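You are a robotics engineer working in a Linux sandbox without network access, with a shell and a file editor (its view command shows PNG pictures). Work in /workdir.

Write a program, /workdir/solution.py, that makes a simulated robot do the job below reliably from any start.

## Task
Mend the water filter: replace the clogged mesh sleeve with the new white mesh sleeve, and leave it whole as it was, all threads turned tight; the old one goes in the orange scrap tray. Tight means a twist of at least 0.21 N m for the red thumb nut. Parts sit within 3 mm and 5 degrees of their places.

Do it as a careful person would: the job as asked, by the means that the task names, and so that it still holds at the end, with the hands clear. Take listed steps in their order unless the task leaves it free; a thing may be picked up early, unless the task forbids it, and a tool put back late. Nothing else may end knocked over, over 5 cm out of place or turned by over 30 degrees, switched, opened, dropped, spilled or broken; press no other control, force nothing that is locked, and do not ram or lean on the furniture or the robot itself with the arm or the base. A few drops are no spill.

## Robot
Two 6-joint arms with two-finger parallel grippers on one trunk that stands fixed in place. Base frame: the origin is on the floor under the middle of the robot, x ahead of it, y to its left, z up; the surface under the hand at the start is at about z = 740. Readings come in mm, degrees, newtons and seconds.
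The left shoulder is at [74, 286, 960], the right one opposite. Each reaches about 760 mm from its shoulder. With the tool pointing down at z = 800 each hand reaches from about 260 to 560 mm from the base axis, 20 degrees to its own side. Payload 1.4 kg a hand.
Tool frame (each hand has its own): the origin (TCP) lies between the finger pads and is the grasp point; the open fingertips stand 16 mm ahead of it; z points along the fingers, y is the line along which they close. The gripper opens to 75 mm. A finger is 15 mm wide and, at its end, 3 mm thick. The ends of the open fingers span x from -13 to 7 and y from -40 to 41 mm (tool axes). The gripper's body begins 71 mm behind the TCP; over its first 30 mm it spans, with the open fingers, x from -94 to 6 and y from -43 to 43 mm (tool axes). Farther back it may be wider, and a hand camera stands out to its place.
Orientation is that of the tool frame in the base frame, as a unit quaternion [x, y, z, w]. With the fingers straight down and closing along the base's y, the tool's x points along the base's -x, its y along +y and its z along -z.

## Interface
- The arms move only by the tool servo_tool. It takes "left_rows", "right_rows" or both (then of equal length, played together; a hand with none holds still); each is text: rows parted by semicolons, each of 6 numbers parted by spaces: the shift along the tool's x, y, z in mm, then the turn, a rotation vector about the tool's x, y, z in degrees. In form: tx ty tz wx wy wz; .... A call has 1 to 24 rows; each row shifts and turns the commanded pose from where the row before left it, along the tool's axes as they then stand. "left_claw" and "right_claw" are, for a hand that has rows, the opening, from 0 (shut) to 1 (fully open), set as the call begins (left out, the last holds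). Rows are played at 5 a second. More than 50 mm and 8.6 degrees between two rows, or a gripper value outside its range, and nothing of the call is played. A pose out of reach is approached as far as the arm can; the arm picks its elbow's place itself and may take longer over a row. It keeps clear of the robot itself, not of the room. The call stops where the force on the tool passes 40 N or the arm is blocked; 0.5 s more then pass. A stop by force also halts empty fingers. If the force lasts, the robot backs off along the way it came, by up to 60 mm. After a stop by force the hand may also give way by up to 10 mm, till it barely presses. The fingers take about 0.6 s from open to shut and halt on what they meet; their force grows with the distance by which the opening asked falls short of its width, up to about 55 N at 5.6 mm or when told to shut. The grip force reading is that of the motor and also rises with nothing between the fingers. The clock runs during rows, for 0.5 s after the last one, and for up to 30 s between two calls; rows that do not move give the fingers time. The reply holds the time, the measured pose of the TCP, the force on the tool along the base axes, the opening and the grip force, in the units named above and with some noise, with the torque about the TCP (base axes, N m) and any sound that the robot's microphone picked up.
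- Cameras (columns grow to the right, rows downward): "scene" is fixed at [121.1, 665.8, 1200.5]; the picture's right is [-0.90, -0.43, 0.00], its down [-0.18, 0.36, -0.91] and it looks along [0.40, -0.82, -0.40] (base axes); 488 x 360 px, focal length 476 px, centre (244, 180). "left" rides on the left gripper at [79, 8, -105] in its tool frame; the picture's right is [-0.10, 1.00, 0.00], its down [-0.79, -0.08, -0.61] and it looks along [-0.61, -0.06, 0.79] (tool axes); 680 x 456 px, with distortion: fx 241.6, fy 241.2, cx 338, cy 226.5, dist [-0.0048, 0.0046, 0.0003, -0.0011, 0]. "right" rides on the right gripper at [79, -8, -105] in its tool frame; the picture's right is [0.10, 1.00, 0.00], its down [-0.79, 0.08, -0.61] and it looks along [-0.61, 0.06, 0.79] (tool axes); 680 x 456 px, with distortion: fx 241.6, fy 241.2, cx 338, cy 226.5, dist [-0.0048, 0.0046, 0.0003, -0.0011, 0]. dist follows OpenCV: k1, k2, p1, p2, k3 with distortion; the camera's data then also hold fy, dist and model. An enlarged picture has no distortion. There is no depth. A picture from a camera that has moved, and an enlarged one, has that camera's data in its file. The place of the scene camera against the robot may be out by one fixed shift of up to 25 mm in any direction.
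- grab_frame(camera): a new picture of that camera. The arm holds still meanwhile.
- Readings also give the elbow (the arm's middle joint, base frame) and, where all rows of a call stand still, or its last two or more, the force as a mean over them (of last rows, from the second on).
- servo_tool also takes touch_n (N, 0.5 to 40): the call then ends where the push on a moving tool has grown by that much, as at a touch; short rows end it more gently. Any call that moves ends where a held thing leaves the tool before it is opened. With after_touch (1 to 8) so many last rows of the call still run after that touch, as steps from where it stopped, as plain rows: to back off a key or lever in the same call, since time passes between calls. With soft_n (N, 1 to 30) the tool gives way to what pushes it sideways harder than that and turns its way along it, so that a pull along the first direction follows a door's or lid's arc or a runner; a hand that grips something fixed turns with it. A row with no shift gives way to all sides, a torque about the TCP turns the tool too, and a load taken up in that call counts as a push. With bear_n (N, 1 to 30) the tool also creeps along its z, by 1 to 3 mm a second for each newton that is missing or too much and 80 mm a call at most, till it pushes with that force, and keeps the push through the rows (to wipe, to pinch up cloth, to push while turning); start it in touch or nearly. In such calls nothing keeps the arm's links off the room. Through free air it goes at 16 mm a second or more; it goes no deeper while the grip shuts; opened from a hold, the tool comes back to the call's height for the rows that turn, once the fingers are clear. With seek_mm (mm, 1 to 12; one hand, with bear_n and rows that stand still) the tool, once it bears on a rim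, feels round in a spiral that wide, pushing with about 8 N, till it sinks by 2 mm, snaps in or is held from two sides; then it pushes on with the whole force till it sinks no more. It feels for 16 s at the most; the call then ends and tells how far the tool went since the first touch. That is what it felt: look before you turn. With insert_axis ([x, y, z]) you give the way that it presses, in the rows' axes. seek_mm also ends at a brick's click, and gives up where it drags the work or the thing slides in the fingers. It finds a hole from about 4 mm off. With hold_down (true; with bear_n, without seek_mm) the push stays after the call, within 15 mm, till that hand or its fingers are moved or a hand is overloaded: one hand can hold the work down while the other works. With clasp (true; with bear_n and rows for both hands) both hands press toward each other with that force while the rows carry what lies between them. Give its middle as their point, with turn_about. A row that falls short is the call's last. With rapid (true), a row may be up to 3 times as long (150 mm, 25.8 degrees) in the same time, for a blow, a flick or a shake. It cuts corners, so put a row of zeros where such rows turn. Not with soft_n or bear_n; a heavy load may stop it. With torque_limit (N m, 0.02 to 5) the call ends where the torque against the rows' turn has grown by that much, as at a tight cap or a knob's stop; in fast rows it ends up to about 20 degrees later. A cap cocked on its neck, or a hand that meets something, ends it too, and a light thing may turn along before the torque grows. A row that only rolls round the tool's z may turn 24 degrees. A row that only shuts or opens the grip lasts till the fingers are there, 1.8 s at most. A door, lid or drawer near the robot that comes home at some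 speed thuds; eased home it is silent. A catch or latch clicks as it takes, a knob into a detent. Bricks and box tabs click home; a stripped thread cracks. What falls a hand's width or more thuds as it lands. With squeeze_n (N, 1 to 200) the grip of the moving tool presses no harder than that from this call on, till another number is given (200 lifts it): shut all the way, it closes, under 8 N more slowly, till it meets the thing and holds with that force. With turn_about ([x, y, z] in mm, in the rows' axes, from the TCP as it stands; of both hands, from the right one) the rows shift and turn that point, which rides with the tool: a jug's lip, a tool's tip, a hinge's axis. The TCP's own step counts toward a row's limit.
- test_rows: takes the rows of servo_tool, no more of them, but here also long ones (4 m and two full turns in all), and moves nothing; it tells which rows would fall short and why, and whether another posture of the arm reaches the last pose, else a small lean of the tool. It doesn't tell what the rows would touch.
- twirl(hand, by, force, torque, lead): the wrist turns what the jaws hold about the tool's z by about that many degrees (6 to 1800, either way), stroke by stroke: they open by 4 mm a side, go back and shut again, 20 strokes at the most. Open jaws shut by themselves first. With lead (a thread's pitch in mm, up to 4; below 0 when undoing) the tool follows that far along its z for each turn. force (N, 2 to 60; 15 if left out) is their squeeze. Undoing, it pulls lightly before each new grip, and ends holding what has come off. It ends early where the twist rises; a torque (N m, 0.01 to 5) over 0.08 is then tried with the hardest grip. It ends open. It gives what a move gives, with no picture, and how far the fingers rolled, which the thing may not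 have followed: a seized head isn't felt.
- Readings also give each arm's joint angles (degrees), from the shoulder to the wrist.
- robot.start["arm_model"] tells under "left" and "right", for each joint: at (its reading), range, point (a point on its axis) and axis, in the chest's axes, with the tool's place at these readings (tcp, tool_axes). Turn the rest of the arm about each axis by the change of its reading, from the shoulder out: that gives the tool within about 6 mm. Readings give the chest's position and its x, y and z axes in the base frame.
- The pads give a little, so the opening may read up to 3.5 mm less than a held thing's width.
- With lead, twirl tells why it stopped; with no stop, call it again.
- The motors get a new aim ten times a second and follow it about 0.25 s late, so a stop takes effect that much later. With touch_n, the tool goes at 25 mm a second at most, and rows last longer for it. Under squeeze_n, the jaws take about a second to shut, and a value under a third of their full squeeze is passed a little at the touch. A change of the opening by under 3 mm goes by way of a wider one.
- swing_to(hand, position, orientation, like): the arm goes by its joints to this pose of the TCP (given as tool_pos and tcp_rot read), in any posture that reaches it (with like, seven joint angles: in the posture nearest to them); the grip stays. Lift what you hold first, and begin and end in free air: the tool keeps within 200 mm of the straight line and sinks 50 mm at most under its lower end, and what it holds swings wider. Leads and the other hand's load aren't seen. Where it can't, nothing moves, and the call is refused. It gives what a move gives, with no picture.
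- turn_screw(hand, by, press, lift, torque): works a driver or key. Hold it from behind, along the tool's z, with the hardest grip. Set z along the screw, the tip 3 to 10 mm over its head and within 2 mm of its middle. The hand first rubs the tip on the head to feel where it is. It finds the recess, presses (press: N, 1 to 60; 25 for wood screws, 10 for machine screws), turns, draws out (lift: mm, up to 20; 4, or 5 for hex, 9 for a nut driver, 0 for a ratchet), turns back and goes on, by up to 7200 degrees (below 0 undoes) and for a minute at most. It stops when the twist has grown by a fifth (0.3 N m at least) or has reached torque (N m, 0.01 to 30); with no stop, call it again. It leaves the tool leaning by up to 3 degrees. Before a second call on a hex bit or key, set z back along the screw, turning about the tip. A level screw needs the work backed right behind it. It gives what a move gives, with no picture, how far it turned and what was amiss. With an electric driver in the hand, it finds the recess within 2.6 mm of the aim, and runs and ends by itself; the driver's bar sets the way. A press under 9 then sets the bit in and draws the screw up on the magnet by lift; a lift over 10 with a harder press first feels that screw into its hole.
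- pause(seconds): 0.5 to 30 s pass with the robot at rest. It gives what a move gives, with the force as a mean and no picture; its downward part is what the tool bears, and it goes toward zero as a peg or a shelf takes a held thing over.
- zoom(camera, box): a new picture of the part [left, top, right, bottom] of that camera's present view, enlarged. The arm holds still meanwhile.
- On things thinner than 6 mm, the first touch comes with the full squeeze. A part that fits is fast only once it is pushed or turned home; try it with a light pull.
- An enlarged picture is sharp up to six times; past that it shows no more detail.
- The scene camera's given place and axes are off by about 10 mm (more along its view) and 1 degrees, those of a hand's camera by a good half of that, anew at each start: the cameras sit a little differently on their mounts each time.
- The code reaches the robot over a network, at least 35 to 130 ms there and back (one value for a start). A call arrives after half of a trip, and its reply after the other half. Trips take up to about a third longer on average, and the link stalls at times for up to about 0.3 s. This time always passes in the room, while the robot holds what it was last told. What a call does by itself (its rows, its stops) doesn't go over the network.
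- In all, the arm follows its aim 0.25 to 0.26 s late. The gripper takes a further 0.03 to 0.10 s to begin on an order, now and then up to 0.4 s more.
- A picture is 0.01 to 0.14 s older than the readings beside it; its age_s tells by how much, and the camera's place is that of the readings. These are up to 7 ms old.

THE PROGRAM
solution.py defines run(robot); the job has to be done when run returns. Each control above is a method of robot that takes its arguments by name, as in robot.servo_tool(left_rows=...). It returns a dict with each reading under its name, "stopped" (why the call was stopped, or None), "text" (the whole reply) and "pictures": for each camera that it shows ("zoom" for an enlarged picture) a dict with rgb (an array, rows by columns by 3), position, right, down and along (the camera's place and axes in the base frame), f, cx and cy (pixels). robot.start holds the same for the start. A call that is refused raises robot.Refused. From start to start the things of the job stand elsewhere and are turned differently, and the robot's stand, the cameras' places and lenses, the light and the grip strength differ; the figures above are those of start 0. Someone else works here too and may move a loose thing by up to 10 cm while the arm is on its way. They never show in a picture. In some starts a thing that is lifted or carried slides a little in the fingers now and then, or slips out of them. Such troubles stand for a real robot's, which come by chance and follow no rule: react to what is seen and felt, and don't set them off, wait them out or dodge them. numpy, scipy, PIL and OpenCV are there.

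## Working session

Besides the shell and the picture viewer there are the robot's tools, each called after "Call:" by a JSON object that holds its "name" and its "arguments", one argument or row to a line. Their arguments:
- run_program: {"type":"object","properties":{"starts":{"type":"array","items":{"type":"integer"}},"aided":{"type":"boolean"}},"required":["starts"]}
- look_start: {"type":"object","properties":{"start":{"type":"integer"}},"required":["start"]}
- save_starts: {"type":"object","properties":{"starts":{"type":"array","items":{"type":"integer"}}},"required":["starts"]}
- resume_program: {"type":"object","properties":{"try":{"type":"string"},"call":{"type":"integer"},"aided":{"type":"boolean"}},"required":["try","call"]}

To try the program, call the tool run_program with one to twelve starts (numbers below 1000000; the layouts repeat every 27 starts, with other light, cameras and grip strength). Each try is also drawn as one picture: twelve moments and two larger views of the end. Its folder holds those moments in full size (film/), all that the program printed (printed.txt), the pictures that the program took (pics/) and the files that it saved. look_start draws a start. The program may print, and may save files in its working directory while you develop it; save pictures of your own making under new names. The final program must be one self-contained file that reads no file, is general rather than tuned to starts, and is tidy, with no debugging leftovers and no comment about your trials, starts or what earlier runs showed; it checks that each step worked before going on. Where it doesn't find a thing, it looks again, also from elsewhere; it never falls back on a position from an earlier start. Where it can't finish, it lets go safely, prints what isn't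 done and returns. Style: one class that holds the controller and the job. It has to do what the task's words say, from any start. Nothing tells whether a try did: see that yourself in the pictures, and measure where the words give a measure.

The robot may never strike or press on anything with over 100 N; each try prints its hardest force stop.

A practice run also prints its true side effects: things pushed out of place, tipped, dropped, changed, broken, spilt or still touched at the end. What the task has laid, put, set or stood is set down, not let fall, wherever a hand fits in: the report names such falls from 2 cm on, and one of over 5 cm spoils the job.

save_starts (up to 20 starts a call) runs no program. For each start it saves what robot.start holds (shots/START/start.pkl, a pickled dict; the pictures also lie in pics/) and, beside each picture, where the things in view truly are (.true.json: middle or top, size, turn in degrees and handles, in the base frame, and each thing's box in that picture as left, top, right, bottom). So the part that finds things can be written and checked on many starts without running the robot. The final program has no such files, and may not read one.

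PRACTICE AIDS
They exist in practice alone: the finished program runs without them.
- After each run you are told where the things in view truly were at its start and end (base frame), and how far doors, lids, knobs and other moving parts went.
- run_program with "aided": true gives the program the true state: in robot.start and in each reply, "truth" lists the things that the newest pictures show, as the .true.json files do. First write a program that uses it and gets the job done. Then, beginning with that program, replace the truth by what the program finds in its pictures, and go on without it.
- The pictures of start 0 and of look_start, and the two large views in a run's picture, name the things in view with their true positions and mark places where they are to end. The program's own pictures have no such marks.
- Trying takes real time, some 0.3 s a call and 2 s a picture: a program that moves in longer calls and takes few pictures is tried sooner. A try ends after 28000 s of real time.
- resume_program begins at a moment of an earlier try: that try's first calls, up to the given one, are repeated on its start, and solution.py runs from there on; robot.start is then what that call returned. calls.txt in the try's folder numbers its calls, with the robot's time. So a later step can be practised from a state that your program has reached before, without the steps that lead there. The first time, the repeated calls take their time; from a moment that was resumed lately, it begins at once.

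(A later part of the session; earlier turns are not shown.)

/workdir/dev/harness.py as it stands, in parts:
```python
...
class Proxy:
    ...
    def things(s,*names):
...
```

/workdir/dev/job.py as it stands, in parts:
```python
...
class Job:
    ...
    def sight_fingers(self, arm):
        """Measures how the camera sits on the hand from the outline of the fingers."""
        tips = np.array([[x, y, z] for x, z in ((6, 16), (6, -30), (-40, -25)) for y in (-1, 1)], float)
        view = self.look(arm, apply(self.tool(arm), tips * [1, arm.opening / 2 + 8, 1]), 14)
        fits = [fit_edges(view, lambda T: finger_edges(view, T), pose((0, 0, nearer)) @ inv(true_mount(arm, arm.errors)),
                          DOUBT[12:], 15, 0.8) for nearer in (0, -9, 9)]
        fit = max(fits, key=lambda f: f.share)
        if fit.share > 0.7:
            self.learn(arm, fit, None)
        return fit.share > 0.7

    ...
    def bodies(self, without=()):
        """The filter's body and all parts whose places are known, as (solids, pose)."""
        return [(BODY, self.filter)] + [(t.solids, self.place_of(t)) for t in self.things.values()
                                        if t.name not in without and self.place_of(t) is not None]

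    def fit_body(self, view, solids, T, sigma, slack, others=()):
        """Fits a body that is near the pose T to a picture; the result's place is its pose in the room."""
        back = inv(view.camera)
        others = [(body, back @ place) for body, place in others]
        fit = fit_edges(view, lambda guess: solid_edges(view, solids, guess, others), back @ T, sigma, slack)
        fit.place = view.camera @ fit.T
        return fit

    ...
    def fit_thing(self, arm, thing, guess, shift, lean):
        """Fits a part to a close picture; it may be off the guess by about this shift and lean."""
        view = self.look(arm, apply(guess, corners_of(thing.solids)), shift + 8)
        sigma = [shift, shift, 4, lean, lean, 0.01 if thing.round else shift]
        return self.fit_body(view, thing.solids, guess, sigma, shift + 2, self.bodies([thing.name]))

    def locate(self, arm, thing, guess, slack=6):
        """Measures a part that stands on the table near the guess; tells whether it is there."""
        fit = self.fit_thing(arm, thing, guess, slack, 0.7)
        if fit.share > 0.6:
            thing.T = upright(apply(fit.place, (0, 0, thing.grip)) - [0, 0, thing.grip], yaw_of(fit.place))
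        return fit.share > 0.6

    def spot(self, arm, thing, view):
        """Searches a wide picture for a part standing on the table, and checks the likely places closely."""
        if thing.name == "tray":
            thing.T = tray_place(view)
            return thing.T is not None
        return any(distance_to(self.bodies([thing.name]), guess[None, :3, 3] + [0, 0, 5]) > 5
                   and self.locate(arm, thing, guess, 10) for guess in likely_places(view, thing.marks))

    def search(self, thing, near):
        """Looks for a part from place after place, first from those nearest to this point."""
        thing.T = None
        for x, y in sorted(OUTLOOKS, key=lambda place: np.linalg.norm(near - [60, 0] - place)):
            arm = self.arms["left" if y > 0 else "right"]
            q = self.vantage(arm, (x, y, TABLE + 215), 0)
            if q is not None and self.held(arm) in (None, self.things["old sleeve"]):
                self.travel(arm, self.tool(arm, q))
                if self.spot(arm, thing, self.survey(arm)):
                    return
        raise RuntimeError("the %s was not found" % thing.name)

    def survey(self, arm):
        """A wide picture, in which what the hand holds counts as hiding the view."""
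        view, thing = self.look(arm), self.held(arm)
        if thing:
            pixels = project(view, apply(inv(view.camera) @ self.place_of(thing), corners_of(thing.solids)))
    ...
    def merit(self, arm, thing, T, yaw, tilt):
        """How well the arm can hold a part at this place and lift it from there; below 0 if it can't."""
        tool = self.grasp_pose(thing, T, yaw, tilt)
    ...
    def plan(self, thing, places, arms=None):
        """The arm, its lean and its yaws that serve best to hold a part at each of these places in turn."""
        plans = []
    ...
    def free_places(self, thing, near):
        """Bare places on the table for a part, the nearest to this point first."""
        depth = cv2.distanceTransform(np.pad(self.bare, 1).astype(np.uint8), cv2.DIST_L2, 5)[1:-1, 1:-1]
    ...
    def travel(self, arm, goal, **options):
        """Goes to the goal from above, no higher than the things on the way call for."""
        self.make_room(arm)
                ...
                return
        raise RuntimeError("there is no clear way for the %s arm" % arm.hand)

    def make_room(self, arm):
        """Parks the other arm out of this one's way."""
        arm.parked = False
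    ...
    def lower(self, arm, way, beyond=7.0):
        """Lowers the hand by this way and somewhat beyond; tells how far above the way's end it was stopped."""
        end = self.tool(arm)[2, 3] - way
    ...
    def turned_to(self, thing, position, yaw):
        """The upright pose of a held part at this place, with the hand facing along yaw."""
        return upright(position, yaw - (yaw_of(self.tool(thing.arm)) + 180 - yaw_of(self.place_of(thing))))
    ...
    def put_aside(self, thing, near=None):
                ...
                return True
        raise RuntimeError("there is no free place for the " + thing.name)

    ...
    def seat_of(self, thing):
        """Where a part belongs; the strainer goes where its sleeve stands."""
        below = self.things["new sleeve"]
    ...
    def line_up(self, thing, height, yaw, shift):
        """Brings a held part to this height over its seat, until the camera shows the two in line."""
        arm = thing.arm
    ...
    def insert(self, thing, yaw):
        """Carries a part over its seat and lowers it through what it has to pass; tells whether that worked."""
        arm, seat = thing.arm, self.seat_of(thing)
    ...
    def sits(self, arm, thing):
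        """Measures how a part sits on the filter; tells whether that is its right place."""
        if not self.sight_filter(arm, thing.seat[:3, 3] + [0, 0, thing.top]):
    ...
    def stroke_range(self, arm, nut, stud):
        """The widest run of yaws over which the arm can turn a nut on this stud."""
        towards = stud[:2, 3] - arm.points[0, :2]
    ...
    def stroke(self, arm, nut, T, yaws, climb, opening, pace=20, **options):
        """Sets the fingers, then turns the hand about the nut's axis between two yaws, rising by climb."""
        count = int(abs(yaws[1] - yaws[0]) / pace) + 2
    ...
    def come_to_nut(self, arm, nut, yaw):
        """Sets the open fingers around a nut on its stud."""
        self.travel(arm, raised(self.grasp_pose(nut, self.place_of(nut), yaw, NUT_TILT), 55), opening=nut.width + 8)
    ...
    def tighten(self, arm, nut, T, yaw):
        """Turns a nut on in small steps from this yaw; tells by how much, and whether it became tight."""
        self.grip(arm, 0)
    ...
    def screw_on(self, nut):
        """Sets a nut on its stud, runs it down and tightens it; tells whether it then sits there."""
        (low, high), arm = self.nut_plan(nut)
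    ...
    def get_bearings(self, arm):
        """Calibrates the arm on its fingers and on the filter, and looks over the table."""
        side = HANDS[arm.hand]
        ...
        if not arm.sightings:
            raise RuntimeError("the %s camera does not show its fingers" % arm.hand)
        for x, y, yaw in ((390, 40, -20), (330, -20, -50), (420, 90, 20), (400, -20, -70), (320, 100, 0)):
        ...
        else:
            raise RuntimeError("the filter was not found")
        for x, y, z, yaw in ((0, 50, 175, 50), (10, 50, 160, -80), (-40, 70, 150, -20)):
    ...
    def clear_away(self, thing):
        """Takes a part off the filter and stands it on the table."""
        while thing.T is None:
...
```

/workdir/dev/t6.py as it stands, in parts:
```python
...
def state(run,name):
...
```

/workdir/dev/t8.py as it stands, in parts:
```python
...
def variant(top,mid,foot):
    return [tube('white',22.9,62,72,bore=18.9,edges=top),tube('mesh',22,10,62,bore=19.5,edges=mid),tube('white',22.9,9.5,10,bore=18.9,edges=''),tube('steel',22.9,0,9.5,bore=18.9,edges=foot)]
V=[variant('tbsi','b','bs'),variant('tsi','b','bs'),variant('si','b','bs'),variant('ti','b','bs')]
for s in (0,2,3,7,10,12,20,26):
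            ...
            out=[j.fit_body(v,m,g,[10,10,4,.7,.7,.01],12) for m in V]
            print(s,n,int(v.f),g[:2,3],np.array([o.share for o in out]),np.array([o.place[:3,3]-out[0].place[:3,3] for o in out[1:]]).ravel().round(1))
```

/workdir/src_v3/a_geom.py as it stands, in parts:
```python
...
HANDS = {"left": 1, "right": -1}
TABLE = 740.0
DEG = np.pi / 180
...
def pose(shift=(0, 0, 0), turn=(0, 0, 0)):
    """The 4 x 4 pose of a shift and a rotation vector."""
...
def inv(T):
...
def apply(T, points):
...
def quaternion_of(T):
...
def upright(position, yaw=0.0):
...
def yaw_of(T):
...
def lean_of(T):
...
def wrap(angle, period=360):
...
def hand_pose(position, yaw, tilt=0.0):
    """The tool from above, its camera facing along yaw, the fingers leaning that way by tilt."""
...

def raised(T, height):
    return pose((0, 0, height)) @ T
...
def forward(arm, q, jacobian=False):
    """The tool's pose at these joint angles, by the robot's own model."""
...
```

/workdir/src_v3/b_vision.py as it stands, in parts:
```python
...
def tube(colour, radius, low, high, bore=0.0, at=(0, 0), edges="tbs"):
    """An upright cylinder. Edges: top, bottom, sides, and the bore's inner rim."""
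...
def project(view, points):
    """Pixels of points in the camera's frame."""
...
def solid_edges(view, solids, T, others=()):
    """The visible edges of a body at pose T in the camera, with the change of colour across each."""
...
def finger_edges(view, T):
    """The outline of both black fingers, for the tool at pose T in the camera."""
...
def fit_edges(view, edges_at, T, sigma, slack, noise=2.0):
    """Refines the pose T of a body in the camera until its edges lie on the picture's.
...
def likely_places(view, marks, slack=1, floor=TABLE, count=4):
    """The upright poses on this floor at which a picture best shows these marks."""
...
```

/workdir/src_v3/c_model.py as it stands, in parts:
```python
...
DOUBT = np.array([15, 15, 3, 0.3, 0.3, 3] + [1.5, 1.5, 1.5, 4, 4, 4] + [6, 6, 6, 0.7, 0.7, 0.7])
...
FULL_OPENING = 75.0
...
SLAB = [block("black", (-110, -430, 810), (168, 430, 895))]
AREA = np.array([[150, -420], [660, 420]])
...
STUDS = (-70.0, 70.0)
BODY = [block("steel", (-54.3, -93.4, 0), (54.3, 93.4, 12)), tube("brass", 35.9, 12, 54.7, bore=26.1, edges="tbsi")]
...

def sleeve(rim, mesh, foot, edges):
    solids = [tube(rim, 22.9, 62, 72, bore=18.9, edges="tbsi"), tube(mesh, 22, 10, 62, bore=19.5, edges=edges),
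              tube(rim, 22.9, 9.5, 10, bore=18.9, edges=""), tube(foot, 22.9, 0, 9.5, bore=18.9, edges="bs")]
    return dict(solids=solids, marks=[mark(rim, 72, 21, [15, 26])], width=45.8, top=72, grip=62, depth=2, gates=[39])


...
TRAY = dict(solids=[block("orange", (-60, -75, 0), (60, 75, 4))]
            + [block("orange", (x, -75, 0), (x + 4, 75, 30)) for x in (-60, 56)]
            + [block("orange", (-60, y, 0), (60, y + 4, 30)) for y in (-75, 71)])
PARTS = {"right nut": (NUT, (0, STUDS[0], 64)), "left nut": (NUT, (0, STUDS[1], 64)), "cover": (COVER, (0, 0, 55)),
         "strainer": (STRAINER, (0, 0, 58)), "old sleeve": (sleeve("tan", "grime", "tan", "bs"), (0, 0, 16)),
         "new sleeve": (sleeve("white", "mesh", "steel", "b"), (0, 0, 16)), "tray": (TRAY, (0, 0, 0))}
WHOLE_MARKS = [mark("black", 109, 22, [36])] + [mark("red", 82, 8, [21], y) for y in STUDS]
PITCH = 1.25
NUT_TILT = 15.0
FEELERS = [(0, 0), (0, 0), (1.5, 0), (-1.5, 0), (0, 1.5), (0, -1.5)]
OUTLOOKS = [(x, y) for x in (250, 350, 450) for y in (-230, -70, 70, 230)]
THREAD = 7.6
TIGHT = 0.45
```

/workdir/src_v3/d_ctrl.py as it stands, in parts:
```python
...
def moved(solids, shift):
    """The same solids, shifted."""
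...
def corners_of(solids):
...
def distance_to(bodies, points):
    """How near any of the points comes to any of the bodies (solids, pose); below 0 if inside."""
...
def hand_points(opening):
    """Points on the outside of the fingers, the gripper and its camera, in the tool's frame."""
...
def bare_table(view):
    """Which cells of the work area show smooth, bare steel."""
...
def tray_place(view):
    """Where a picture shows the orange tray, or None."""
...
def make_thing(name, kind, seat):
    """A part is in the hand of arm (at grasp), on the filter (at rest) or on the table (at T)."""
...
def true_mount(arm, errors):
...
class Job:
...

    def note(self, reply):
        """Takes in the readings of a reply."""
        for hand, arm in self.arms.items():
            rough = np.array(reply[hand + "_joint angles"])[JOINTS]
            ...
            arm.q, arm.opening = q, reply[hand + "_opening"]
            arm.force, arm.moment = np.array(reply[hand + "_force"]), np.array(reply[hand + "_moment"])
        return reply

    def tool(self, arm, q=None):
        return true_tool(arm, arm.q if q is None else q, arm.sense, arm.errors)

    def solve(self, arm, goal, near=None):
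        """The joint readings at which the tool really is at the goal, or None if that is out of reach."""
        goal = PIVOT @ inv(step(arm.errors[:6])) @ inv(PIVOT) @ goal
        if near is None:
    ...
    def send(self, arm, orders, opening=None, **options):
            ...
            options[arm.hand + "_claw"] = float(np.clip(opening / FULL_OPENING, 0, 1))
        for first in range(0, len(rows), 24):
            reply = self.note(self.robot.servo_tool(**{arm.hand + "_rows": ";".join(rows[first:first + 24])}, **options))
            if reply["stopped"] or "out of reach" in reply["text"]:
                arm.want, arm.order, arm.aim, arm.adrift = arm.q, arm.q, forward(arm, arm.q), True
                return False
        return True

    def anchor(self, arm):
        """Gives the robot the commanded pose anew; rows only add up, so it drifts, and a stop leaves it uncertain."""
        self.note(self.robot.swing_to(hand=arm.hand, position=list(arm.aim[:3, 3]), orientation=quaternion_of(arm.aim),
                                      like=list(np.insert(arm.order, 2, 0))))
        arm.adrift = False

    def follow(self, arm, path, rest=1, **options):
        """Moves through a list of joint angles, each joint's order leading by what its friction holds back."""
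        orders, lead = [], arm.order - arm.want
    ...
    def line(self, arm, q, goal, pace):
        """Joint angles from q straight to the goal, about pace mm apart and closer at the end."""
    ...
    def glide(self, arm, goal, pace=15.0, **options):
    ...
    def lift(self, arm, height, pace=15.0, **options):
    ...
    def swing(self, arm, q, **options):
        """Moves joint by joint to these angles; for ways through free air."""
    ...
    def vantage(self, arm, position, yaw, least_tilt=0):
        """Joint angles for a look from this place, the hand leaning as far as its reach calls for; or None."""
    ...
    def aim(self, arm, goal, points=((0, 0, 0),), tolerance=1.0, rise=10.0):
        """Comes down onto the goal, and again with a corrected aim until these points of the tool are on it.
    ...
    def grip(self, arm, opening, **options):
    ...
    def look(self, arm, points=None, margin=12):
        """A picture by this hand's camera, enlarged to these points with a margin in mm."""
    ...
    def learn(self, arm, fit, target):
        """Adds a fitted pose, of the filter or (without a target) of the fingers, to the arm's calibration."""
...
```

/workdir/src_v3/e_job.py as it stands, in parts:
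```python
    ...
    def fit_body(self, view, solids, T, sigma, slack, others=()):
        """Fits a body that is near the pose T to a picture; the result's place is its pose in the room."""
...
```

View /workdir/dev/m.png

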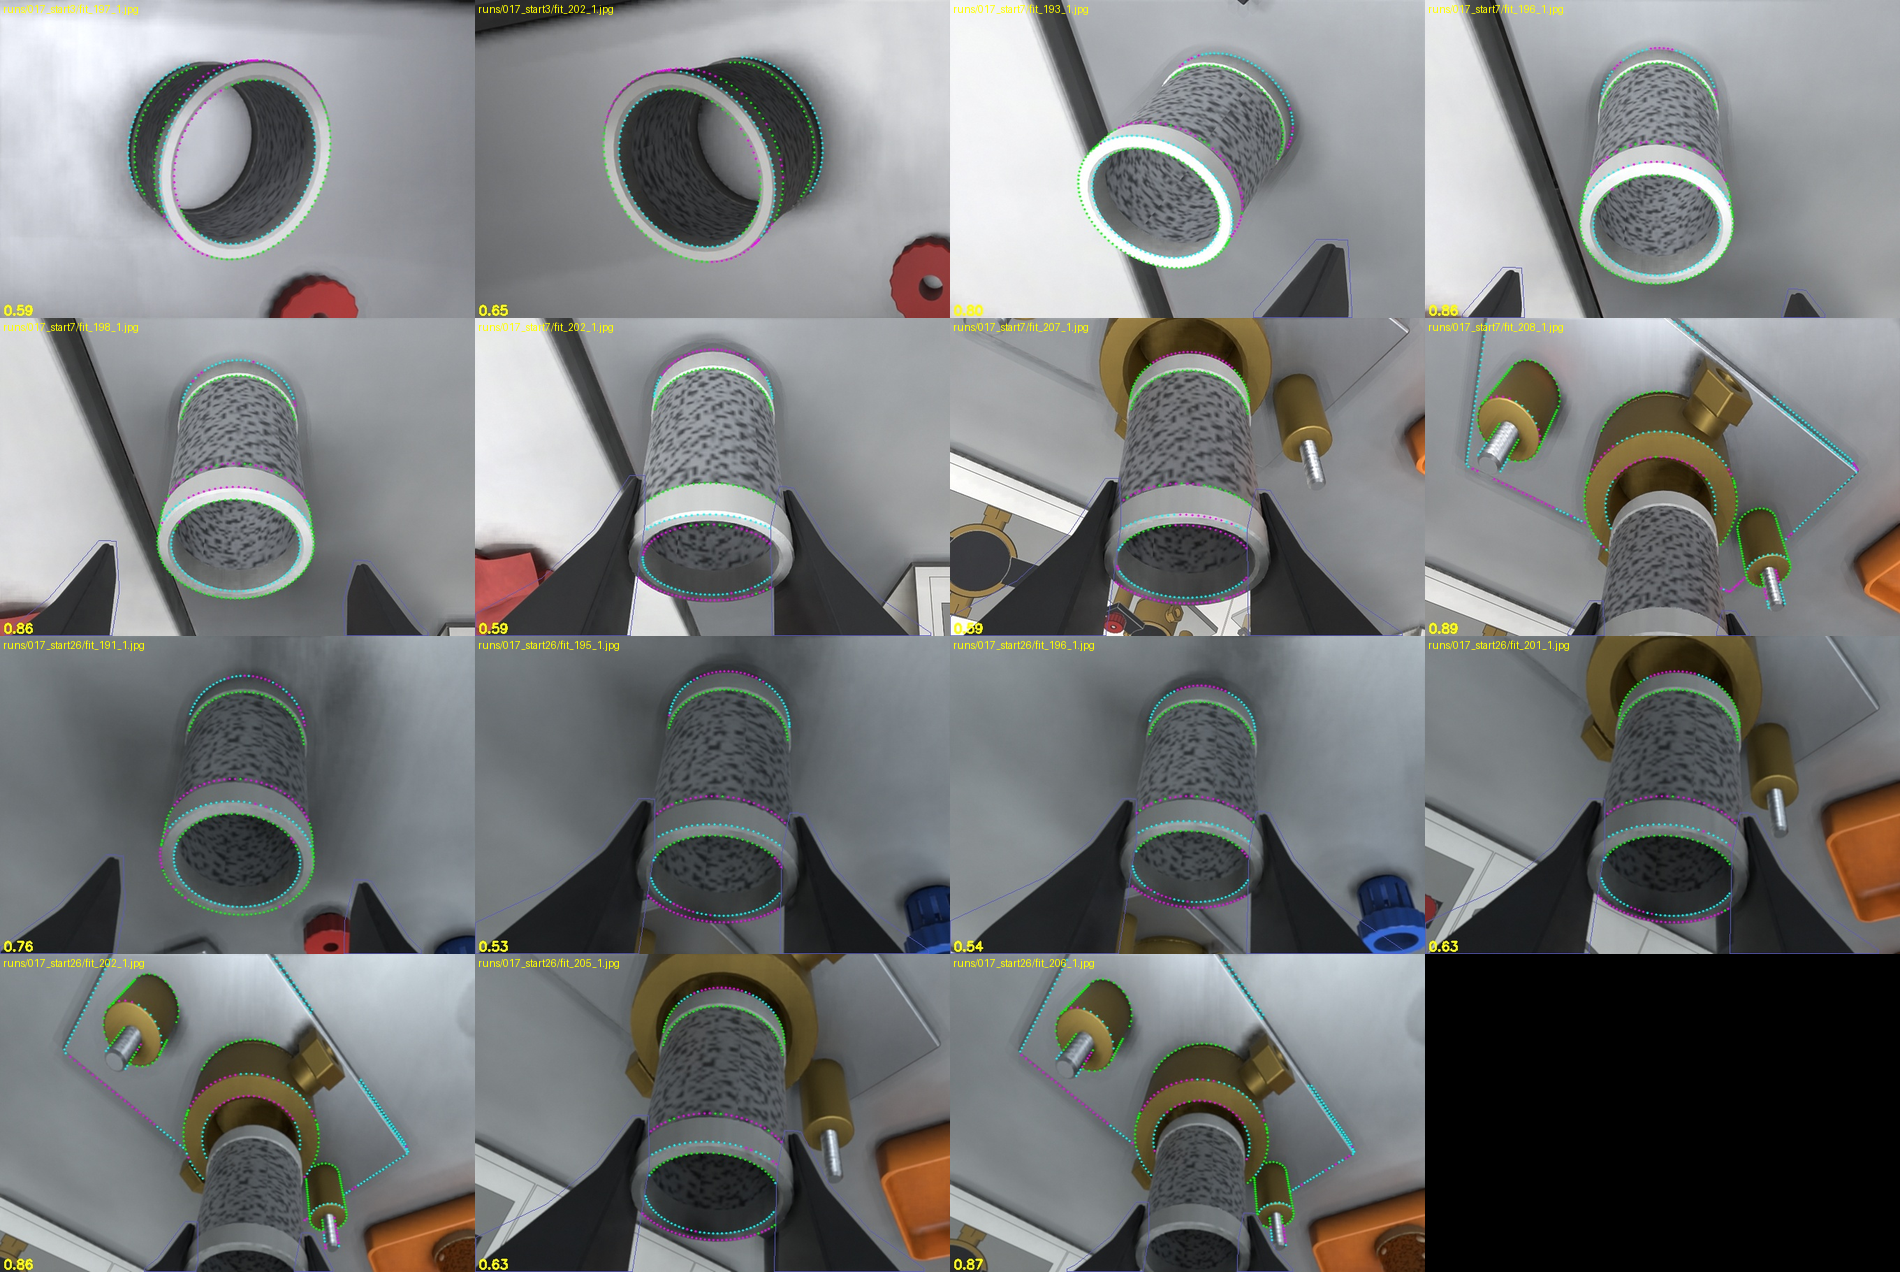

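```bash
cd /workdir/dev; export OMP_NUM_THREADS=1; python3 - <<'E'
import re
s=open('t8.py').read()
s=s.replace("V=[variant('tbsi','b','bs'),variant('tsi','b','bs'),variant('si','b','bs'),variant('ti','b','bs')]","V=[variant('tsi','b','bs'),[tube('steel',22.9,62,72,bore=18.9,edges='tsi'),tube('mesh',22,10,62,bore=19.5,edges='b'),tube('steel',22.9,0,10,bore=18.9,edges='bs')]]")
s=s.replace("            print(s,n","            bad=[round(j.fit_body(v,V[1],pose(d)@g,[10,10,4,.7,.7,.01],3).share,2) for d in((22,0,0),(0,22,0),(-22,0,0),(0,-22,0))];print(bad,end=' ')\n            print(s,n")
open('t8.py','w').write(s)
E
python3 t8.py
```

```text
[np.float64(0.17), np.float64(0.17), np.float64(0.09), np.float64(0.25)] 0 25 1340 [ 417. -209.] [0.95 0.97] [ 0.1 -0.2 -0.3]
[np.float64(0.21), np.float64(0.11), np.float64(0.05), np.float64(0.19)] 2 21 1324 [ 516. -293.] [1. 1.] [ 0. -0. -0.]
[np.float64(0.15), np.float64(0.12), np.float64(0.09), np.float64(0.22)] 3 20 1275 [241. -47.] [0.95 1.  ] [ 0.1 -0.2 -0.5]
[np.float64(0.05), np.float64(0.0), np.float64(0.09), np.float64(0.0)] 3 197 1094 [190. -13.] [0.57 1.  ] [-0.1 -0.1  0.7]
[np.float64(0.17), np.float64(0.04), np.float64(0.16), np.float64(0.15)] 3 202 1153 [190. -11.] [0.68 1.  ] [-0.   0.   0.1]
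[np.float64(0.2), np.float64(0.17), np.float64(0.09), np.float64(0.36)] 7 18 1324 [ 434. -293.] [0.94 0.95] [ 0.  -0.1 -0.1]
[np.float64(0.24), np.float64(0.1), np.float64(0.11), np.float64(0.2)] 7 193 1206 [ 414. -356.] [0.97 1.  ] [ 0.1 -0.2 -0.5]
[np.float64(0.36), np.float64(0.12), np.float64(0.19), np.float64(0.22)] 7 196 684 [ 416. -358.] [0.98 0.97] [ 0.1 -0.  -0.2]
[np.float64(0.27), np.float64(0.15), np.float64(0.25), np.float64(0.17)] 7 198 612 [ 417. -358.] [0.99 1.  ] [ 0.  -0.  -0.2]
[np.float64(0.12), np.float64(0.18), np.float64(0.16), np.float64(0.29)] 10 18 1245 [216. -53.] [0.94 0.99] [-0.  -0.3 -0.7]
[np.float64(0.2), np.float64(0.11), np.float64(0.09), np.float64(0.2)] 12 18 1261 [ 423. -106.] [0.97 1.  ] [ 0.1 -0.1 -0.3]
[np.float64(0.31), np.float64(0.18), np.float64(0.3), np.float64(0.19)] 12 23 652 [ 402. -138.] [0.54 0.74] [ 0.2 -0.2  0. ]
[np.float64(0.25), np.float64(0.11), np.float64(0.16), np.float64(0.14)] 12 25 637 [ 401. -139.] [0.42 0.6 ] [ 0.2 -0.  -0.3]
[np.float64(0.26), np.float64(0.08), np.float64(0.08), np.float64(0.28)] 20 18 1323 [ 476. -190.] [0.99 1.  ] [ 0.1 -0.1 -0.2]
[np.float64(0.37), np.float64(0.11), np.float64(0.12), np.float64(0.3)] 20 23 660 [ 473. -170.] [0.77 0.79] [-1.8 -0.1  2.2]
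[np.float64(0.3), np.float64(0.19), np.float64(0.25), np.float64(0.16)] 20 25 648 [ 473. -175.] [1. 1.] [-0.5 -0.   0.6]
[np.float64(0.13), np.float64(0.22), np.float64(0.07), np.float64(0.35)] 26 18 1187 [ 296. -196.] [0.95 0.97] [ 0.  -0.1 -0.2]
[np.float64(0.18), np.float64(0.17), np.float64(0.05), np.float64(0.11)] 26 189 765 [ 296. -197.] [0.99 1.  ] [ 0.1  0.1 -0.2]
[np.float64(0.23), np.float64(0.15), np.float64(0.06), np.float64(0.14)] 26 191 693 [ 295. -197.] [0.91 0.97] [ 0.1  0.1 -0.5]
[np.float64(0.38), np.float64(0.17), np.float64(0.21), np.float64(0.2)] 26 202 494 [443.  -2.] [0.33 0.47] [ 8.7  1.7 -0.7]
```

```bash
cd /workdir; python3 - <<'E'
import json,glob
for f in sorted(glob.glob('shots/3/pics/*.true.json'))[:3]:
    print(f);d=json.load(open(f))
    for t in (d['things'] if isinstance(d,dict) else d): print('  ',json.dumps(t)[:260])
E
grep -n "" runs/017_start7/calls.txt | sed -n 40,46p | cut -c1-200
```

```text
40:40 78.5 s servo_tool
41:41 79.3 s swing_to
42:42 79.3 s zoom
43:43 81.9 s servo_tool
44:44 83.7 s servo_tool
45:45 87.3 s servo_tool
46:46 91.0 s servo_tool
```

```bash
cd /workdir; ls shots/3 shots/3/pics; f=$(find shots/3 -name "*true*" | head -1); echo $f; head -c 1800 $f; ls runs/017_start7 | grep -v -E "^(fit|view)_"; cat dev/sur.py | head -30
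```

```text
shots/3:
pics
start.pkl

shots/3/pics:
000_left.json
000_left.png
000_right.json
000_right.png
000_scene.json
000_scene.png

calls.txt
film
film.png
log.pkl
mark_cal.pkl
mark_cover.pkl
mark_left_nut.pkl
mark_new_sleeve.pkl
mark_nuts.pkl
mark_open.pkl
mark_right_nut.pkl
mark_strainer.pkl
pics
printed.txt
solution.py
from harness import *
def start_view(n,h):
    s=pickle.load(open(f'/workdir/shots/{n}/start.pkl','rb'));p=s['pictures'][h]
    v=Bag(rgb=p['rgb'],smooth=cv2.GaussianBlur(p['rgb'].astype('f'),(0,0),.7),f=p['f'],centre=np.array([p['cx'],p['cy']])-.5,size=np.array([680,456]),opening=75,camera=frame([p['right'],p['down'],p['along']],p['position']))
    v.hidden=finger_mask(v,inv(v.camera)@from_quaternion(s[h+'_tool_pos'],s[h+'_tcp_rot']))
    v.hidden=cv2.dilate(v.hidden,np.ones((15,15),'uint8'))
    return v
low,high=np.array([120,-420]),np.array([660,420])
def bare(view):
    tint,seen=top_view(view,TABLE,low,high)
    tint=cv2.GaussianBlur(tint,(0,0),1.5)
    rough=np.linalg.norm(np.dstack([cv2.Sobel(tint,-1,1,0),cv2.Sobel(tint,-1,0,1)]),axis=2)/8
    smooth=seen&(rough<0.02)
    usual=np.median(tint[80:400,170:670][smooth[80:400,170:670]],0)
    off=tint-usual
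    return smooth&(off[...,0]>-0.6)&(np.abs(off[...,1:]).max(2)<0.14),tint
if __name__=='__main__':
    ims=[]
    for n in map(int,sys.argv[1:]):
        v=start_view(n,'right');b,t=bare(v)
        g=np.clip(np.exp(np.dstack([t[...,0]+t[...,1]/2+t[...,2]/3,t[...,0]-t[...,1]/2+t[...,2]/3,t[...,0]-2*t[...,2]/3]))-25,0,255).astype('uint8')
        d=cv2.distanceTransform(b.astype('uint8'),cv2.DIST_L2,5)
        g[~b]=g[~b]//2+np.array([60,0,0],'uint8');g[d>45,1]=g[d>45,1]//2+128
        t,seen=top_view(v,TABLE+72,low,high)
        sc=(disc_score(t,seen,'white',21,15)+disc_score(t,seen,'white',21,26))/2
        for p in peaks(sc,0.15,4):
            cv2.circle(g,(int(p[1]),int(p[0])),23,(0,0,255),2);cv2.putText(g,'%.2f'%sc[tuple(p)],(int(p[1])+25,int(p[0])),0,.7,(255,255,0),2)
        cv2.putText(g,str(n),(10,30),0,1,(255,255,0),2);ims.append(g)
    tile(ims,cols=3,scale=.6)
```

```bash
cd /workdir; python3 - <<'E'
import re
def sub(path,old,new,count=1):
    s=open(path).read()
    assert s.count(old)>=1,(path,old)
    open(path,'w').write(s.replace(old,new,count))
A,C,D='src/a_geom.py','src/c_model.py','src/d_ctrl.py'
sub(A,'''def raised(T''','''def tilt_of(tool):
    return -np.arcsin(tool[2, 0]) / DEG


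def raised(T''')
sub(C,'''def sleeve(rim, mesh, foot, edges):
    solids = [tube(rim, 22.9, 62, 72, bore=18.9, edges="tbsi"), tube(mesh, 22, 10, 62, bore=19.5, edges=edges),
              tube(rim, 22.9, 9.5, 10, bore=18.9, edges=""), tube(foot, 22.9, 0, 9.5, bore=18.9, edges="bs")]
    return dict(solids=solids, marks=[mark(rim, 72, 21, [15, 26])], width=45.8, top=72, grip=62, depth=2, gates=[39])
''','''def sleeve(colour, rim, mesh, edges):
    solids = [tube(rim, 22.9, 62, 72, bore=18.9, edges="tsi"), tube(mesh, 22, 10, 62, bore=19.5, edges=edges),
              tube(rim, 22.9, 0, 10, bore=18.9, edges="bs")]
    return dict(solids=solids, marks=[mark(colour, 72, 21, [15, 26])], width=45.8, top=72, grip=62, depth=2, gates=[39])
''')
sub(C,'sleeve("tan", "grime", "tan", "bs")','sleeve("tan", "tan", "grime", "bs")')
sub(C,'sleeve("white", "mesh", "steel", "b")','sleeve("white", "steel", "mesh", "b")')
sub(C,'''WHOLE_MARKS = [mark("black", 109, 22, [36])] + [mark("red", 82, 8, [21], y) for y in STUDS]
''','''BODY_MARKS = [mark("brass", 55, 31, [42])] + [mark("brass", 55, 8, [18], y) for y in STUDS]
''')
sub(C,'NUT_TILT = 15.0\n','NUT_TILT = 15.0\nTILTS = (15, 25, 3, 35, -10, -25)\n')
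sub(C,'TIGHT = 0.45','TIGHT = 0.42')
sub(D,'''    def note(self, reply):
        """Takes in the readings of a reply."""
''','''    def note(self, mover, reply):
        """Takes in the readings after a move of this arm; tells whether it went through.

        Here and below, an InterruptedError names a thing that is no longer where it was.
        """
''')
sub(D,'''np.array(reply[hand + "_moment"])
        return reply
''','''np.array(reply[hand + "_moment"])
        stopped = bool(reply["stopped"]) or "out of reach" in reply["text"]
        if stopped:
            mover.want, mover.order, mover.aim, mover.adrift = mover.q, mover.q, forward(mover, mover.q), True
        for thing in self.things.values():
            if thing.arm and not self.holds(thing.arm, thing):
                raise InterruptedError(thing.name)
        return not stopped
''')
sub(D,'''        for first in range(0, len(rows), 24):
            reply = self.note(self.robot.servo_tool(**{arm.hand + "_rows": ";".join(rows[first:first + 24])}, **options))
            if reply["stopped"] or "out of reach" in reply["text"]:
                arm.want, arm.order, arm.aim, arm.adrift = arm.q, arm.q, forward(arm, arm.q), True
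                return False
        return True
''','''        try:
            return all(self.note(arm, self.robot.servo_tool(**{arm.hand + "_rows": ";".join(rows[k:k + 24])}, **options))
                       for k in range(0, len(rows), 24))
        except InterruptedError:
            self.halt(arm)
            raise
''')
sub(D,'''            mover.want, mover.order, mover.aim, mover.adrift = mover.q, mover.q, forward(mover, mover.q), True
        for thing in self.things.values():
            if thing.arm and not self.holds(thing.arm, thing):
                raise InterruptedError(thing.name)
''','''            self.halt(mover)
        for thing in self.things.values():
            if thing.arm and not self.holds(thing.arm, thing):
                raise InterruptedError(thing.name)
''')
sub(D,'''    def tool(self, arm''','''    def halt(self, arm):
        arm.want, arm.order, arm.aim, arm.adrift = arm.q, arm.q, forward(arm, arm.q), True

    def tool(self, arm''')
sub(D,'''        self.note(self.robot.swing_to(hand=arm.hand, position=list(arm.aim[:3, 3]), orientation=quaternion_of(arm.aim),
                                      like=list(np.insert(arm.order, 2, 0))))
        arm.adrift = False
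''','''        arm.adrift = False
        self.note(arm, self.robot.swing_to(hand=arm.hand, position=list(arm.aim[:3, 3]), orientation=quaternion_of(arm.aim),
                                           like=list(np.insert(arm.order, 2, 0))))
''')
E
cat > src/e_job.py <<'E'
    def sight_fingers(self, arm):
        """Measures how the camera sits on the hand from the outline of the fingers."""
        tips = np.array([[x, y, z] for x, z in ((6, 16), (6, -30), (-40, -25)) for y in (-1, 1)], float)
        view = self.look(arm, apply(self.tool(arm), tips * [1, arm.opening / 2 + 8, 1]), 14)
        fits = [fit_edges(view, lambda T: finger_edges(view, T), pose((0, 0, nearer)) @ inv(true_mount(arm, arm.errors)),
                          DOUBT[12:], 15, 0.8) for nearer in (0, -9, 9)]
        fit = max(fits, key=lambda f: f.share)
        if fit.share > 0.7:
            self.learn(arm, fit, None)
        return fit.share > 0.7

    def place_of(self, thing):
        if thing.arm:
            return self.tool(thing.arm) @ thing.grasp
        return thing.T if thing.rest is None else self.filter @ thing.rest

    def bodies(self, without=()):
        """The filter's body and all parts whose places are known, as (solids, pose)."""
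        return [(BODY, self.filter)] + [(t.solids, self.place_of(t)) for t in self.things.values()
                                        if t.name not in without and self.place_of(t) is not None]

    def fit_body(self, view, solids, T, sigma, slack, others=()):
        """Fits a body that is near the pose T to a picture; the result's place is its pose in the room."""
        back = inv(view.camera)
        others = [(body, back @ place) for body, place in others]
        fit = fit_edges(view, lambda guess: solid_edges(view, solids, guess, others), back @ T, sigma, slack)
        fit.place = view.camera @ fit.T
        return fit

    def fit_filter(self, arm, guess, slack):
        """Fits the filter's body, together with the parts that have not been touched yet, to a close picture."""
        parts = self.things.values()
        solids = BODY + [s for t in parts if t.untouched for s in moved(t.solids, t.seat[:3, 3])]
        others = [(t.solids, self.place_of(t) if t.arm else guess @ t.rest) for t in parts
                  if t.arm or t.rest is not None and not t.untouched]
        view = self.look(arm, apply(guess, corners_of(solids)), slack)
        return self.fit_body(view, solids, guess, [slack] * 3 + [slack / 4] * 3, slack, others)

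    def sight_filter(self, arm, near=(0, 0, 60)):
        """Measures anew where the filter stands, most exactly near this point of it."""
        for slack in (6, 20):
            fit = self.fit_filter(arm, self.filter, slack)
            if fit.share > 0.6:
                self.filter = upright(apply(fit.place, near), yaw_of(fit.place)) @ pose(-np.array(near))
                return
        raise InterruptedError("filter")

    def spot_filter(self, arm, view):
        """Searches a wide picture for the filter as it now looks from above; gives the fit, or None."""
        marks = {m.y: m for m in BODY_MARKS}
        for thing in (self.things[name] for name in ("cover", "left nut", "right nut")):
            for m in thing.marks if thing.rest is not None else ():
                y = m.y + thing.seat[1, 3]
                marks[y] = mark(m.colour, m.height + thing.seat[2, 3], m.on, m.offs, y)
        for guess in likely_places(view, list(marks.values()), 17, count=3):
            if self.filter is not None and abs(wrap(yaw_of(guess) - yaw_of(self.filter))) > 90:
                guess = guess @ pose(turn=(0, 0, 180))
            fit = self.fit_filter(arm, guess, 22)
            if fit.share > 0.6 and lean_of(fit.place) < 12:
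                return fit
        return None

    def fit_thing(self, arm, thing, guess, shift, lean):
        """Fits a part to a close picture; it may be off the guess by about this shift and lean."""
        view = self.look(arm, apply(guess, corners_of(thing.solids)), shift + 8)
        sigma = [shift, shift, 4, lean, lean, 0.01 if thing.round else shift]
        return self.fit_body(view, thing.solids, guess, sigma, shift + 2, self.bodies([thing.name]))

    def locate(self, arm, thing, guess, slack=6):
        """Measures a part that stands on the table near the guess; tells whether it is there."""
        fit = self.fit_thing(arm, thing, guess, slack, 0.7)
        if fit.share > 0.6:
            thing.T = upright(apply(fit.place, (0, 0, thing.grip)) - [0, 0, thing.grip], yaw_of(fit.place))
        return fit.share > 0.6

    def sight(self, arm, thing):
        """Measures anew where a part stands."""
        if thing.rest is not None:
            self.sight_filter(arm, apply(thing.rest, (0, 0, thing.grip)))
        elif not self.locate(arm, thing, thing.T):
            raise InterruptedError(thing.name)

    def spot(self, arm, thing, view):
        """Searches a wide picture for a part standing on the table, and checks the likely places closely."""
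        if thing.name == "tray":
            thing.T = tray_place(view)
            return thing.T is not None
        return any(distance_to(self.bodies([thing.name, "tray"]), guess[None, :3, 3] + [0, 0, 5]) > 5
                   and self.locate(arm, thing, guess, 10) for guess in likely_places(view, thing.marks))

    def outlooks(self, near):
        """Takes a camera to place after place, the nearest to this point first; gives the arm and its wide picture."""
        first = np.clip(near - [40, 0], OUTLOOKS[0], OUTLOOKS[-1])
        for x, y in [first] + sorted(OUTLOOKS, key=lambda place: np.linalg.norm(first - place)):
            for arm in sorted(self.arms.values(), key=lambda arm: arm.parked):
                q = self.vantage(arm, (x, y, TABLE + 215), 0)
                if q is not None and HANDS[arm.hand] * y > -120:
                    self.travel(arm, self.tool(arm, q))
                    yield arm, self.survey(arm)
                    break

    def search(self, thing, near):
        """Looks for a part, or the tray, on the table."""
        thing.T = None
        if not any(self.spot(arm, thing, view) for arm, view in self.outlooks(near)):
            raise RuntimeError("the %s was not found" % thing.name)

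    def search_filter(self):
        for arm, view in self.outlooks(self.filter[:2, 3]):
            fit = self.spot_filter(arm, view)
            if fit:
                self.filter = upright(fit.place[:3, 3], yaw_of(fit.place))
                return
        raise RuntimeError("the filter was not found")

    def survey(self, arm):
        """A wide picture, in which what the hand holds counts as hiding the view."""
        view, thing = self.look(arm), self.held(arm)
        if thing:
            pixels = project(view, apply(inv(view.camera) @ self.place_of(thing), corners_of(thing.solids)))
            hull = cv2.convexHull(np.round(pixels).astype(np.int32))
            cv2.polylines(cv2.fillPoly(view.hidden, [hull], 255), [hull], True, 255, 9)
        return view

    def measure_grasp(self, thing):
        """Measures how a part sits in the fingers."""
        for shift, lean in ((3, 2), (10, 8)):
            fit = self.fit_thing(thing.arm, thing, self.place_of(thing), shift, lean)
            if fit.share > 0.6:
                thing.grasp = true_mount(thing.arm, thing.arm.errors) @ fit.T
                return

    # ------------------------------------------------------------ planning

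    def clearance(self, tool, opening, without=(), load=None):
        points = hand_points(opening) if load is None else np.vstack([hand_points(opening), load])
        return distance_to(self.bodies(without) + [(SLAB, np.eye(4))], apply(tool, points))

    def grasp_pose(self, thing, T, yaw, tilt):
        return hand_pose(T[:3, 3] + [0, 0, thing.grip], yaw, tilt) @ pose((0, 0, -thing.depth))

    def merit(self, arm, thing, T, yaw, tilt):
        """How well the arm can hold a part at this place and lift it from there; below 0 if it can't."""
        tool = self.grasp_pose(thing, T, yaw, tilt)
        low = self.solve(arm, tool)
        if self.room(arm, low) < 2 or apply(tool, (110, 0, -95))[2] < TABLE + 35:
            return -1.0
        rise = max(TABLE + 50 + thing.seat[2, 3] + thing.gates[0] - T[2, 3], 60)
        room = min(self.room(arm, low), self.room(arm, self.solve(arm, raised(tool, rise), low)))
        beside = [thing.name] + [t.name for t in self.things.values() if t.rest is not None and t.name != "cover"]
        clear = min(self.clearance(raised(tool, z), thing.width + 16, beside) for z in (0, 25, 50))
        if room < 2 or clear < 3:
            return -1.0
        return min(room, 15) / 15 + min(clear, 20) / 20 - abs(low[5]) / 400

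    def best_yaw(self, arm, thing, T, tilt, yaws=None):
        towards = T[:2, 3] - arm.points[0, :2]
        if yaws is None:
            yaws = np.arctan2(towards[1], towards[0]) / DEG + np.arange(-105, 106, 15)
        return max((self.merit(arm, thing, T, yaw, tilt), yaw) for yaw in yaws)

    def plan(self, thing, places, arms=None, tilts=TILTS):
        """The arm, its lean and its yaws that serve best to hold a part at each of these places in turn."""
        plans = []
        for tilt in tilts:
            for arm in arms or self.arms.values():
                for turn in [None] if thing.round else [t + back for t in range(-30, 31, 15) for back in (0, 180)]:
                    found = [self.best_yaw(arm, thing, T, tilt, None if thing.round else [yaw_of(T) + turn]) for T in places]
                    merits, yaws = zip(*found)
                    if min(merits) > 0:
                        cost = abs(tilt - 15) / 60 + (0 if thing.round else abs(wrap(turn, 180)) / 150)
                        plans.append(Bag(merit=min(merits) + 0.1 * sum(merits) - cost, arm=arm, tilt=tilt, yaws=yaws))
            if any(plan.merit > 1.7 for plan in plans):
                break
        return max(plans, key=lambda plan: plan.merit, default=None)

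    def free_places(self, thing, near):
        """Bare places on the table for a part, the nearest to this point first."""
        depth = cv2.distanceTransform(np.pad(self.bare, 1).astype(np.uint8), cv2.DIST_L2, 5)[1:-1, 1:-1]
        corners, bodies, places = corners_of(thing.solids)[:, :2], self.bodies([thing.name]), []
        for cell in np.argwhere(depth[::15, ::15] > thing.width / 2 + 10) * 15:
            for yaw in [0] if thing.round else (0, 45, 90, -45):
                T = upright((*(cell + AREA[0]), TABLE), yaw_of(self.filter) + yaw)
                foot = apply(T, np.column_stack([corners, np.full(len(corners), 3)]))
                cells = np.clip(foot[:, :2] - AREA[0], 0, np.array(depth.shape) - 1).astype(int)
                gap = min(depth[tuple(cells.T)].min() + 15, distance_to(bodies, foot))
                if gap > 25:
                    places.append((np.linalg.norm(T[:2, 3] - near) + abs(yaw) - 4 * min(gap, 55), len(places), T))
        return [T for _, _, T in sorted(places)]

    # ------------------------------------------------------------ carrying

    def held(self, arm):
        return next((t for t in self.things.values() if t.arm is arm), None)

    def holds(self, arm, thing):
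        return -4.5 < arm.opening - thing.width < 2.5

    def travel(self, arm, goal, **options):
        """Goes to the goal from above, no higher than the things on the way call for."""
        self.make_room(arm)
        thing = self.held(arm)
        load = apply(thing.grasp, corners_of(thing.solids)) if thing else None
        start, opening = self.tool(arm, arm.want), max(arm.opening, options.get("opening", 0))
        for height in np.arange(min(start[2, 3], goal[2, 3]), TABLE + 300, 10):
            ends = [self.solve(arm, raised(start, max(height - start[2, 3], 0)), arm.want),
                    self.solve(arm, raised(goal, max(height - goal[2, 3], 0)))]
            if min(self.room(arm, q) for q in ends) < -4:
                break
            tools = [self.tool(arm, ends[0] + share * (ends[1] - ends[0])) for share in np.linspace(0, 1, 24)]
            lowest = min(apply(T, [[0, 0, 17]] if load is None else load)[:, 2].min() for T in tools)
            if lowest > TABLE + 35 and all(self.clearance(T, opening, [thing and thing.name], load) > 14 for T in tools):
                if height > start[2, 3] + 1:
                    self.glide(arm, tools[0], 25, rest=0)
                self.swing(arm, ends[1], **options)
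                self.anchor(arm)
                if height > goal[2, 3] + 1:
                    self.glide(arm, goal, 25)
                return
        raise RuntimeError("there is no clear way for the %s arm" % arm.hand)

    def make_room(self, arm):
        """Parks the other arm out of this one's way."""
        arm.parked = False
        for other in self.arms.values():
            if other is not arm and not other.parked:
                self.park(other)

    def park(self, arm):
        tool = self.tool(arm, arm.want)
        for height in (200, 170, 140):
            if tool[2, 3] < TABLE + height and self.room(arm, self.solve(arm, raised(tool, TABLE + height - tool[2, 3]), arm.want)) > -4:
                self.lift(arm, TABLE + height - tool[2, 3], 25, rest=0)
                break
        self.swing(arm, self.solve(arm, hand_pose((270, HANDS[arm.hand] * 400, TABLE + 250), 0, 15)), rest=0)
        arm.parked = True

    def take(self, arm, thing):
        thing.grasp = inv(self.tool(arm)) @ self.place_of(thing)
        thing.arm, thing.rest, thing.T, thing.untouched = arm, None, None, False

    def pick(self, thing, plan):
        """Takes a part and lifts it clear."""
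        arm, clear = plan.arm, thing.top - thing.grip - thing.depth + 22

        def hold(height):
            return raised(self.grasp_pose(thing, self.place_of(thing), plan.yaws[0], plan.tilt), height)

        self.travel(arm, hold(clear + 25), opening=min(thing.width + 24, FULL_OPENING))
        self.sight(arm, thing)
        for _ in range(3):
            aimed = hold(clear)
            self.aim(arm, aimed, tolerance=1.5)
            self.sight(arm, thing)
            if np.linalg.norm((hold(clear) - aimed)[:2, 3]) < 2:
                break
        self.glide(arm, hold(0), 8)
        self.grip(arm, 0)
        way = 15 if thing.rest is None else thing.gates[0] + 15
        self.take(arm, thing)
        if not self.holds(arm, thing):
            raise InterruptedError(thing.name)
        self.lift(arm, way, 6)
        self.measure_grasp(thing)

    def lower(self, arm, way, beyond=7.0):
        """Lowers the hand by this way and somewhat beyond; tells how far above the way's end it was stopped."""
        end = self.tool(arm)[2, 3] - way
        self.lift(arm, -way - beyond, 4)
        return self.tool(arm)[2, 3] - end

    def ease_off(self, arm, height):
        """Takes the push off what the hand was lowered onto, and ends this far above where it was stopped."""
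        self.lift(arm, self.tool(arm)[2, 3] - self.tool(arm, arm.want)[2, 3] + height)

    def let_go(self, thing):
        arm = thing.arm
        self.ease_off(arm, -2)
        place = self.place_of(thing)
        thing.T, thing.arm = upright(place[:3, 3], yaw_of(place)), None
        self.grip(arm, min(thing.width + 16, FULL_OPENING))
        self.lift(arm, 45)

    def turned_to(self, thing, position, yaw):
        """The upright pose of a held part at this place, with the hand facing along yaw."""
        return upright(position, yaw - 180 - yaw_of(inv(thing.grasp)))

    def carry(self, thing, T):
        self.travel(thing.arm, T @ inv(thing.grasp))
        self.measure_grasp(thing)

    def set_down(self, thing, T):
        """Stands a held part at this place, above which it is, and checks that it stands."""
        arm = thing.arm
        self.glide(arm, raised(T, 8) @ inv(thing.grasp), 10)
        way = self.place_of(thing)[2, 3] - T[2, 3]
        for _ in range(3):
            if self.lower(arm, way) > -4:
                break
            way = 0
        self.let_go(thing)
        self.sight(arm, thing)

    def put_aside(self, thing, near=None, suits=lambda T: True):
        """Stands a held part at a free place that suits what is to follow."""
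        arm, hand = thing.arm, inv(thing.grasp)
        places = self.free_places(thing, self.place_of(thing)[:2, 3] - [110, 0] if near is None else near)
        for least in (1.3, 0.6):
            for T in places[:120]:
                yaws = None if thing.round else yaw_of(T @ hand) + np.array([180, 0])
                merit, yaw = self.best_yaw(arm, thing, T, tilt_of(hand), yaws)
                T = self.turned_to(thing, T[:3, 3], yaw)
                if merit > least and suits(T):
                    self.carry(thing, raised(T, 36))
                    self.set_down(thing, T)
                    return
        raise RuntimeError("there is no free place for the " + thing.name)

    def fetch(self, thing, target=None, arms=None, tilts=TILTS):
        """Takes a part into a hand that can also reach the target, if need be by way of another place; gives the plan."""
        def direct(T):
            return self.plan(thing, [T] if target is None else [T, target], arms, tilts)

        for _ in range(3):
            if thing.arm:
                self.put_aside(thing, np.array([310, 0]), direct)
            plan = direct(self.place_of(thing))
            first = plan or self.plan(thing, [self.place_of(thing)])
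            if first is None:
                break
            self.pick(thing, first)
            if plan:
                return plan
        raise RuntimeError("the %s is out of the hands' reach" % thing.name)

    # ------------------------------------------------------------ fitting parts

    def seat_of(self, thing):
        """Where a part belongs; the strainer goes where its sleeve stands."""
        below = self.things["new sleeve"]
        if thing.name == "strainer" and below.rest is not None:
            return self.filter @ pose(np.append(apply(below.rest, (0, 0, below.top))[:2], thing.seat[2, 3]))
        return self.filter @ thing.seat

    def line_up(self, thing, height, yaw, shift):
        """Brings a held part to this height over its seat, until the camera shows the two in line."""
        arm = thing.arm
        points = [(0, 0, 0)] if thing.round else [(0, y, 0) for y in STUDS]
        for turn in range(4):
            self.measure_grasp(thing)
            self.sight_filter(arm, apply(thing.seat, (0, 0, height)))
            seat = self.seat_of(thing)
            if thing.round:
                seat = self.turned_to(thing, seat[:3, 3], yaw)
            elif abs(wrap(yaw_of(seat) - yaw_of(self.place_of(thing)))) > 90:
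                seat = seat @ pose(turn=(0, 0, 180))
            goal = pose((*shift, height)) @ seat
            miss = apply(goal, points) - apply(self.place_of(thing), points)
            if turn and np.linalg.norm(miss[:, :2], axis=1).max() < 1.0 + 0.2 * turn and abs(miss[0, 2]) < 3:
                break
            self.aim(arm, goal @ inv(thing.grasp), apply(thing.grasp, points), 0.9)

    def height_of(self, thing):
        return self.place_of(thing)[2, 3] - self.seat_of(thing)[2, 3]

    def insert(self, thing, yaw):
        """Carries a part over its seat and lowers it through what it has to pass; tells whether that worked."""
        arm, seat = thing.arm, self.turned_to(thing, self.seat_of(thing)[:3, 3], yaw)
        self.travel(arm, raised(seat, thing.gates[0] + 22) @ inv(thing.grasp))
        for gate in thing.gates:
            for shift in FEELERS:
                self.line_up(thing, gate + 5, yaw, shift)
                self.lower(arm, self.height_of(thing) - gate, 10)
                if self.height_of(thing) < gate - 4.5:
                    break
                self.ease_off(arm, 10)
            else:
                self.lift(arm, thing.gates[0] + 22 - self.height_of(thing), 6)
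                return False
        return True

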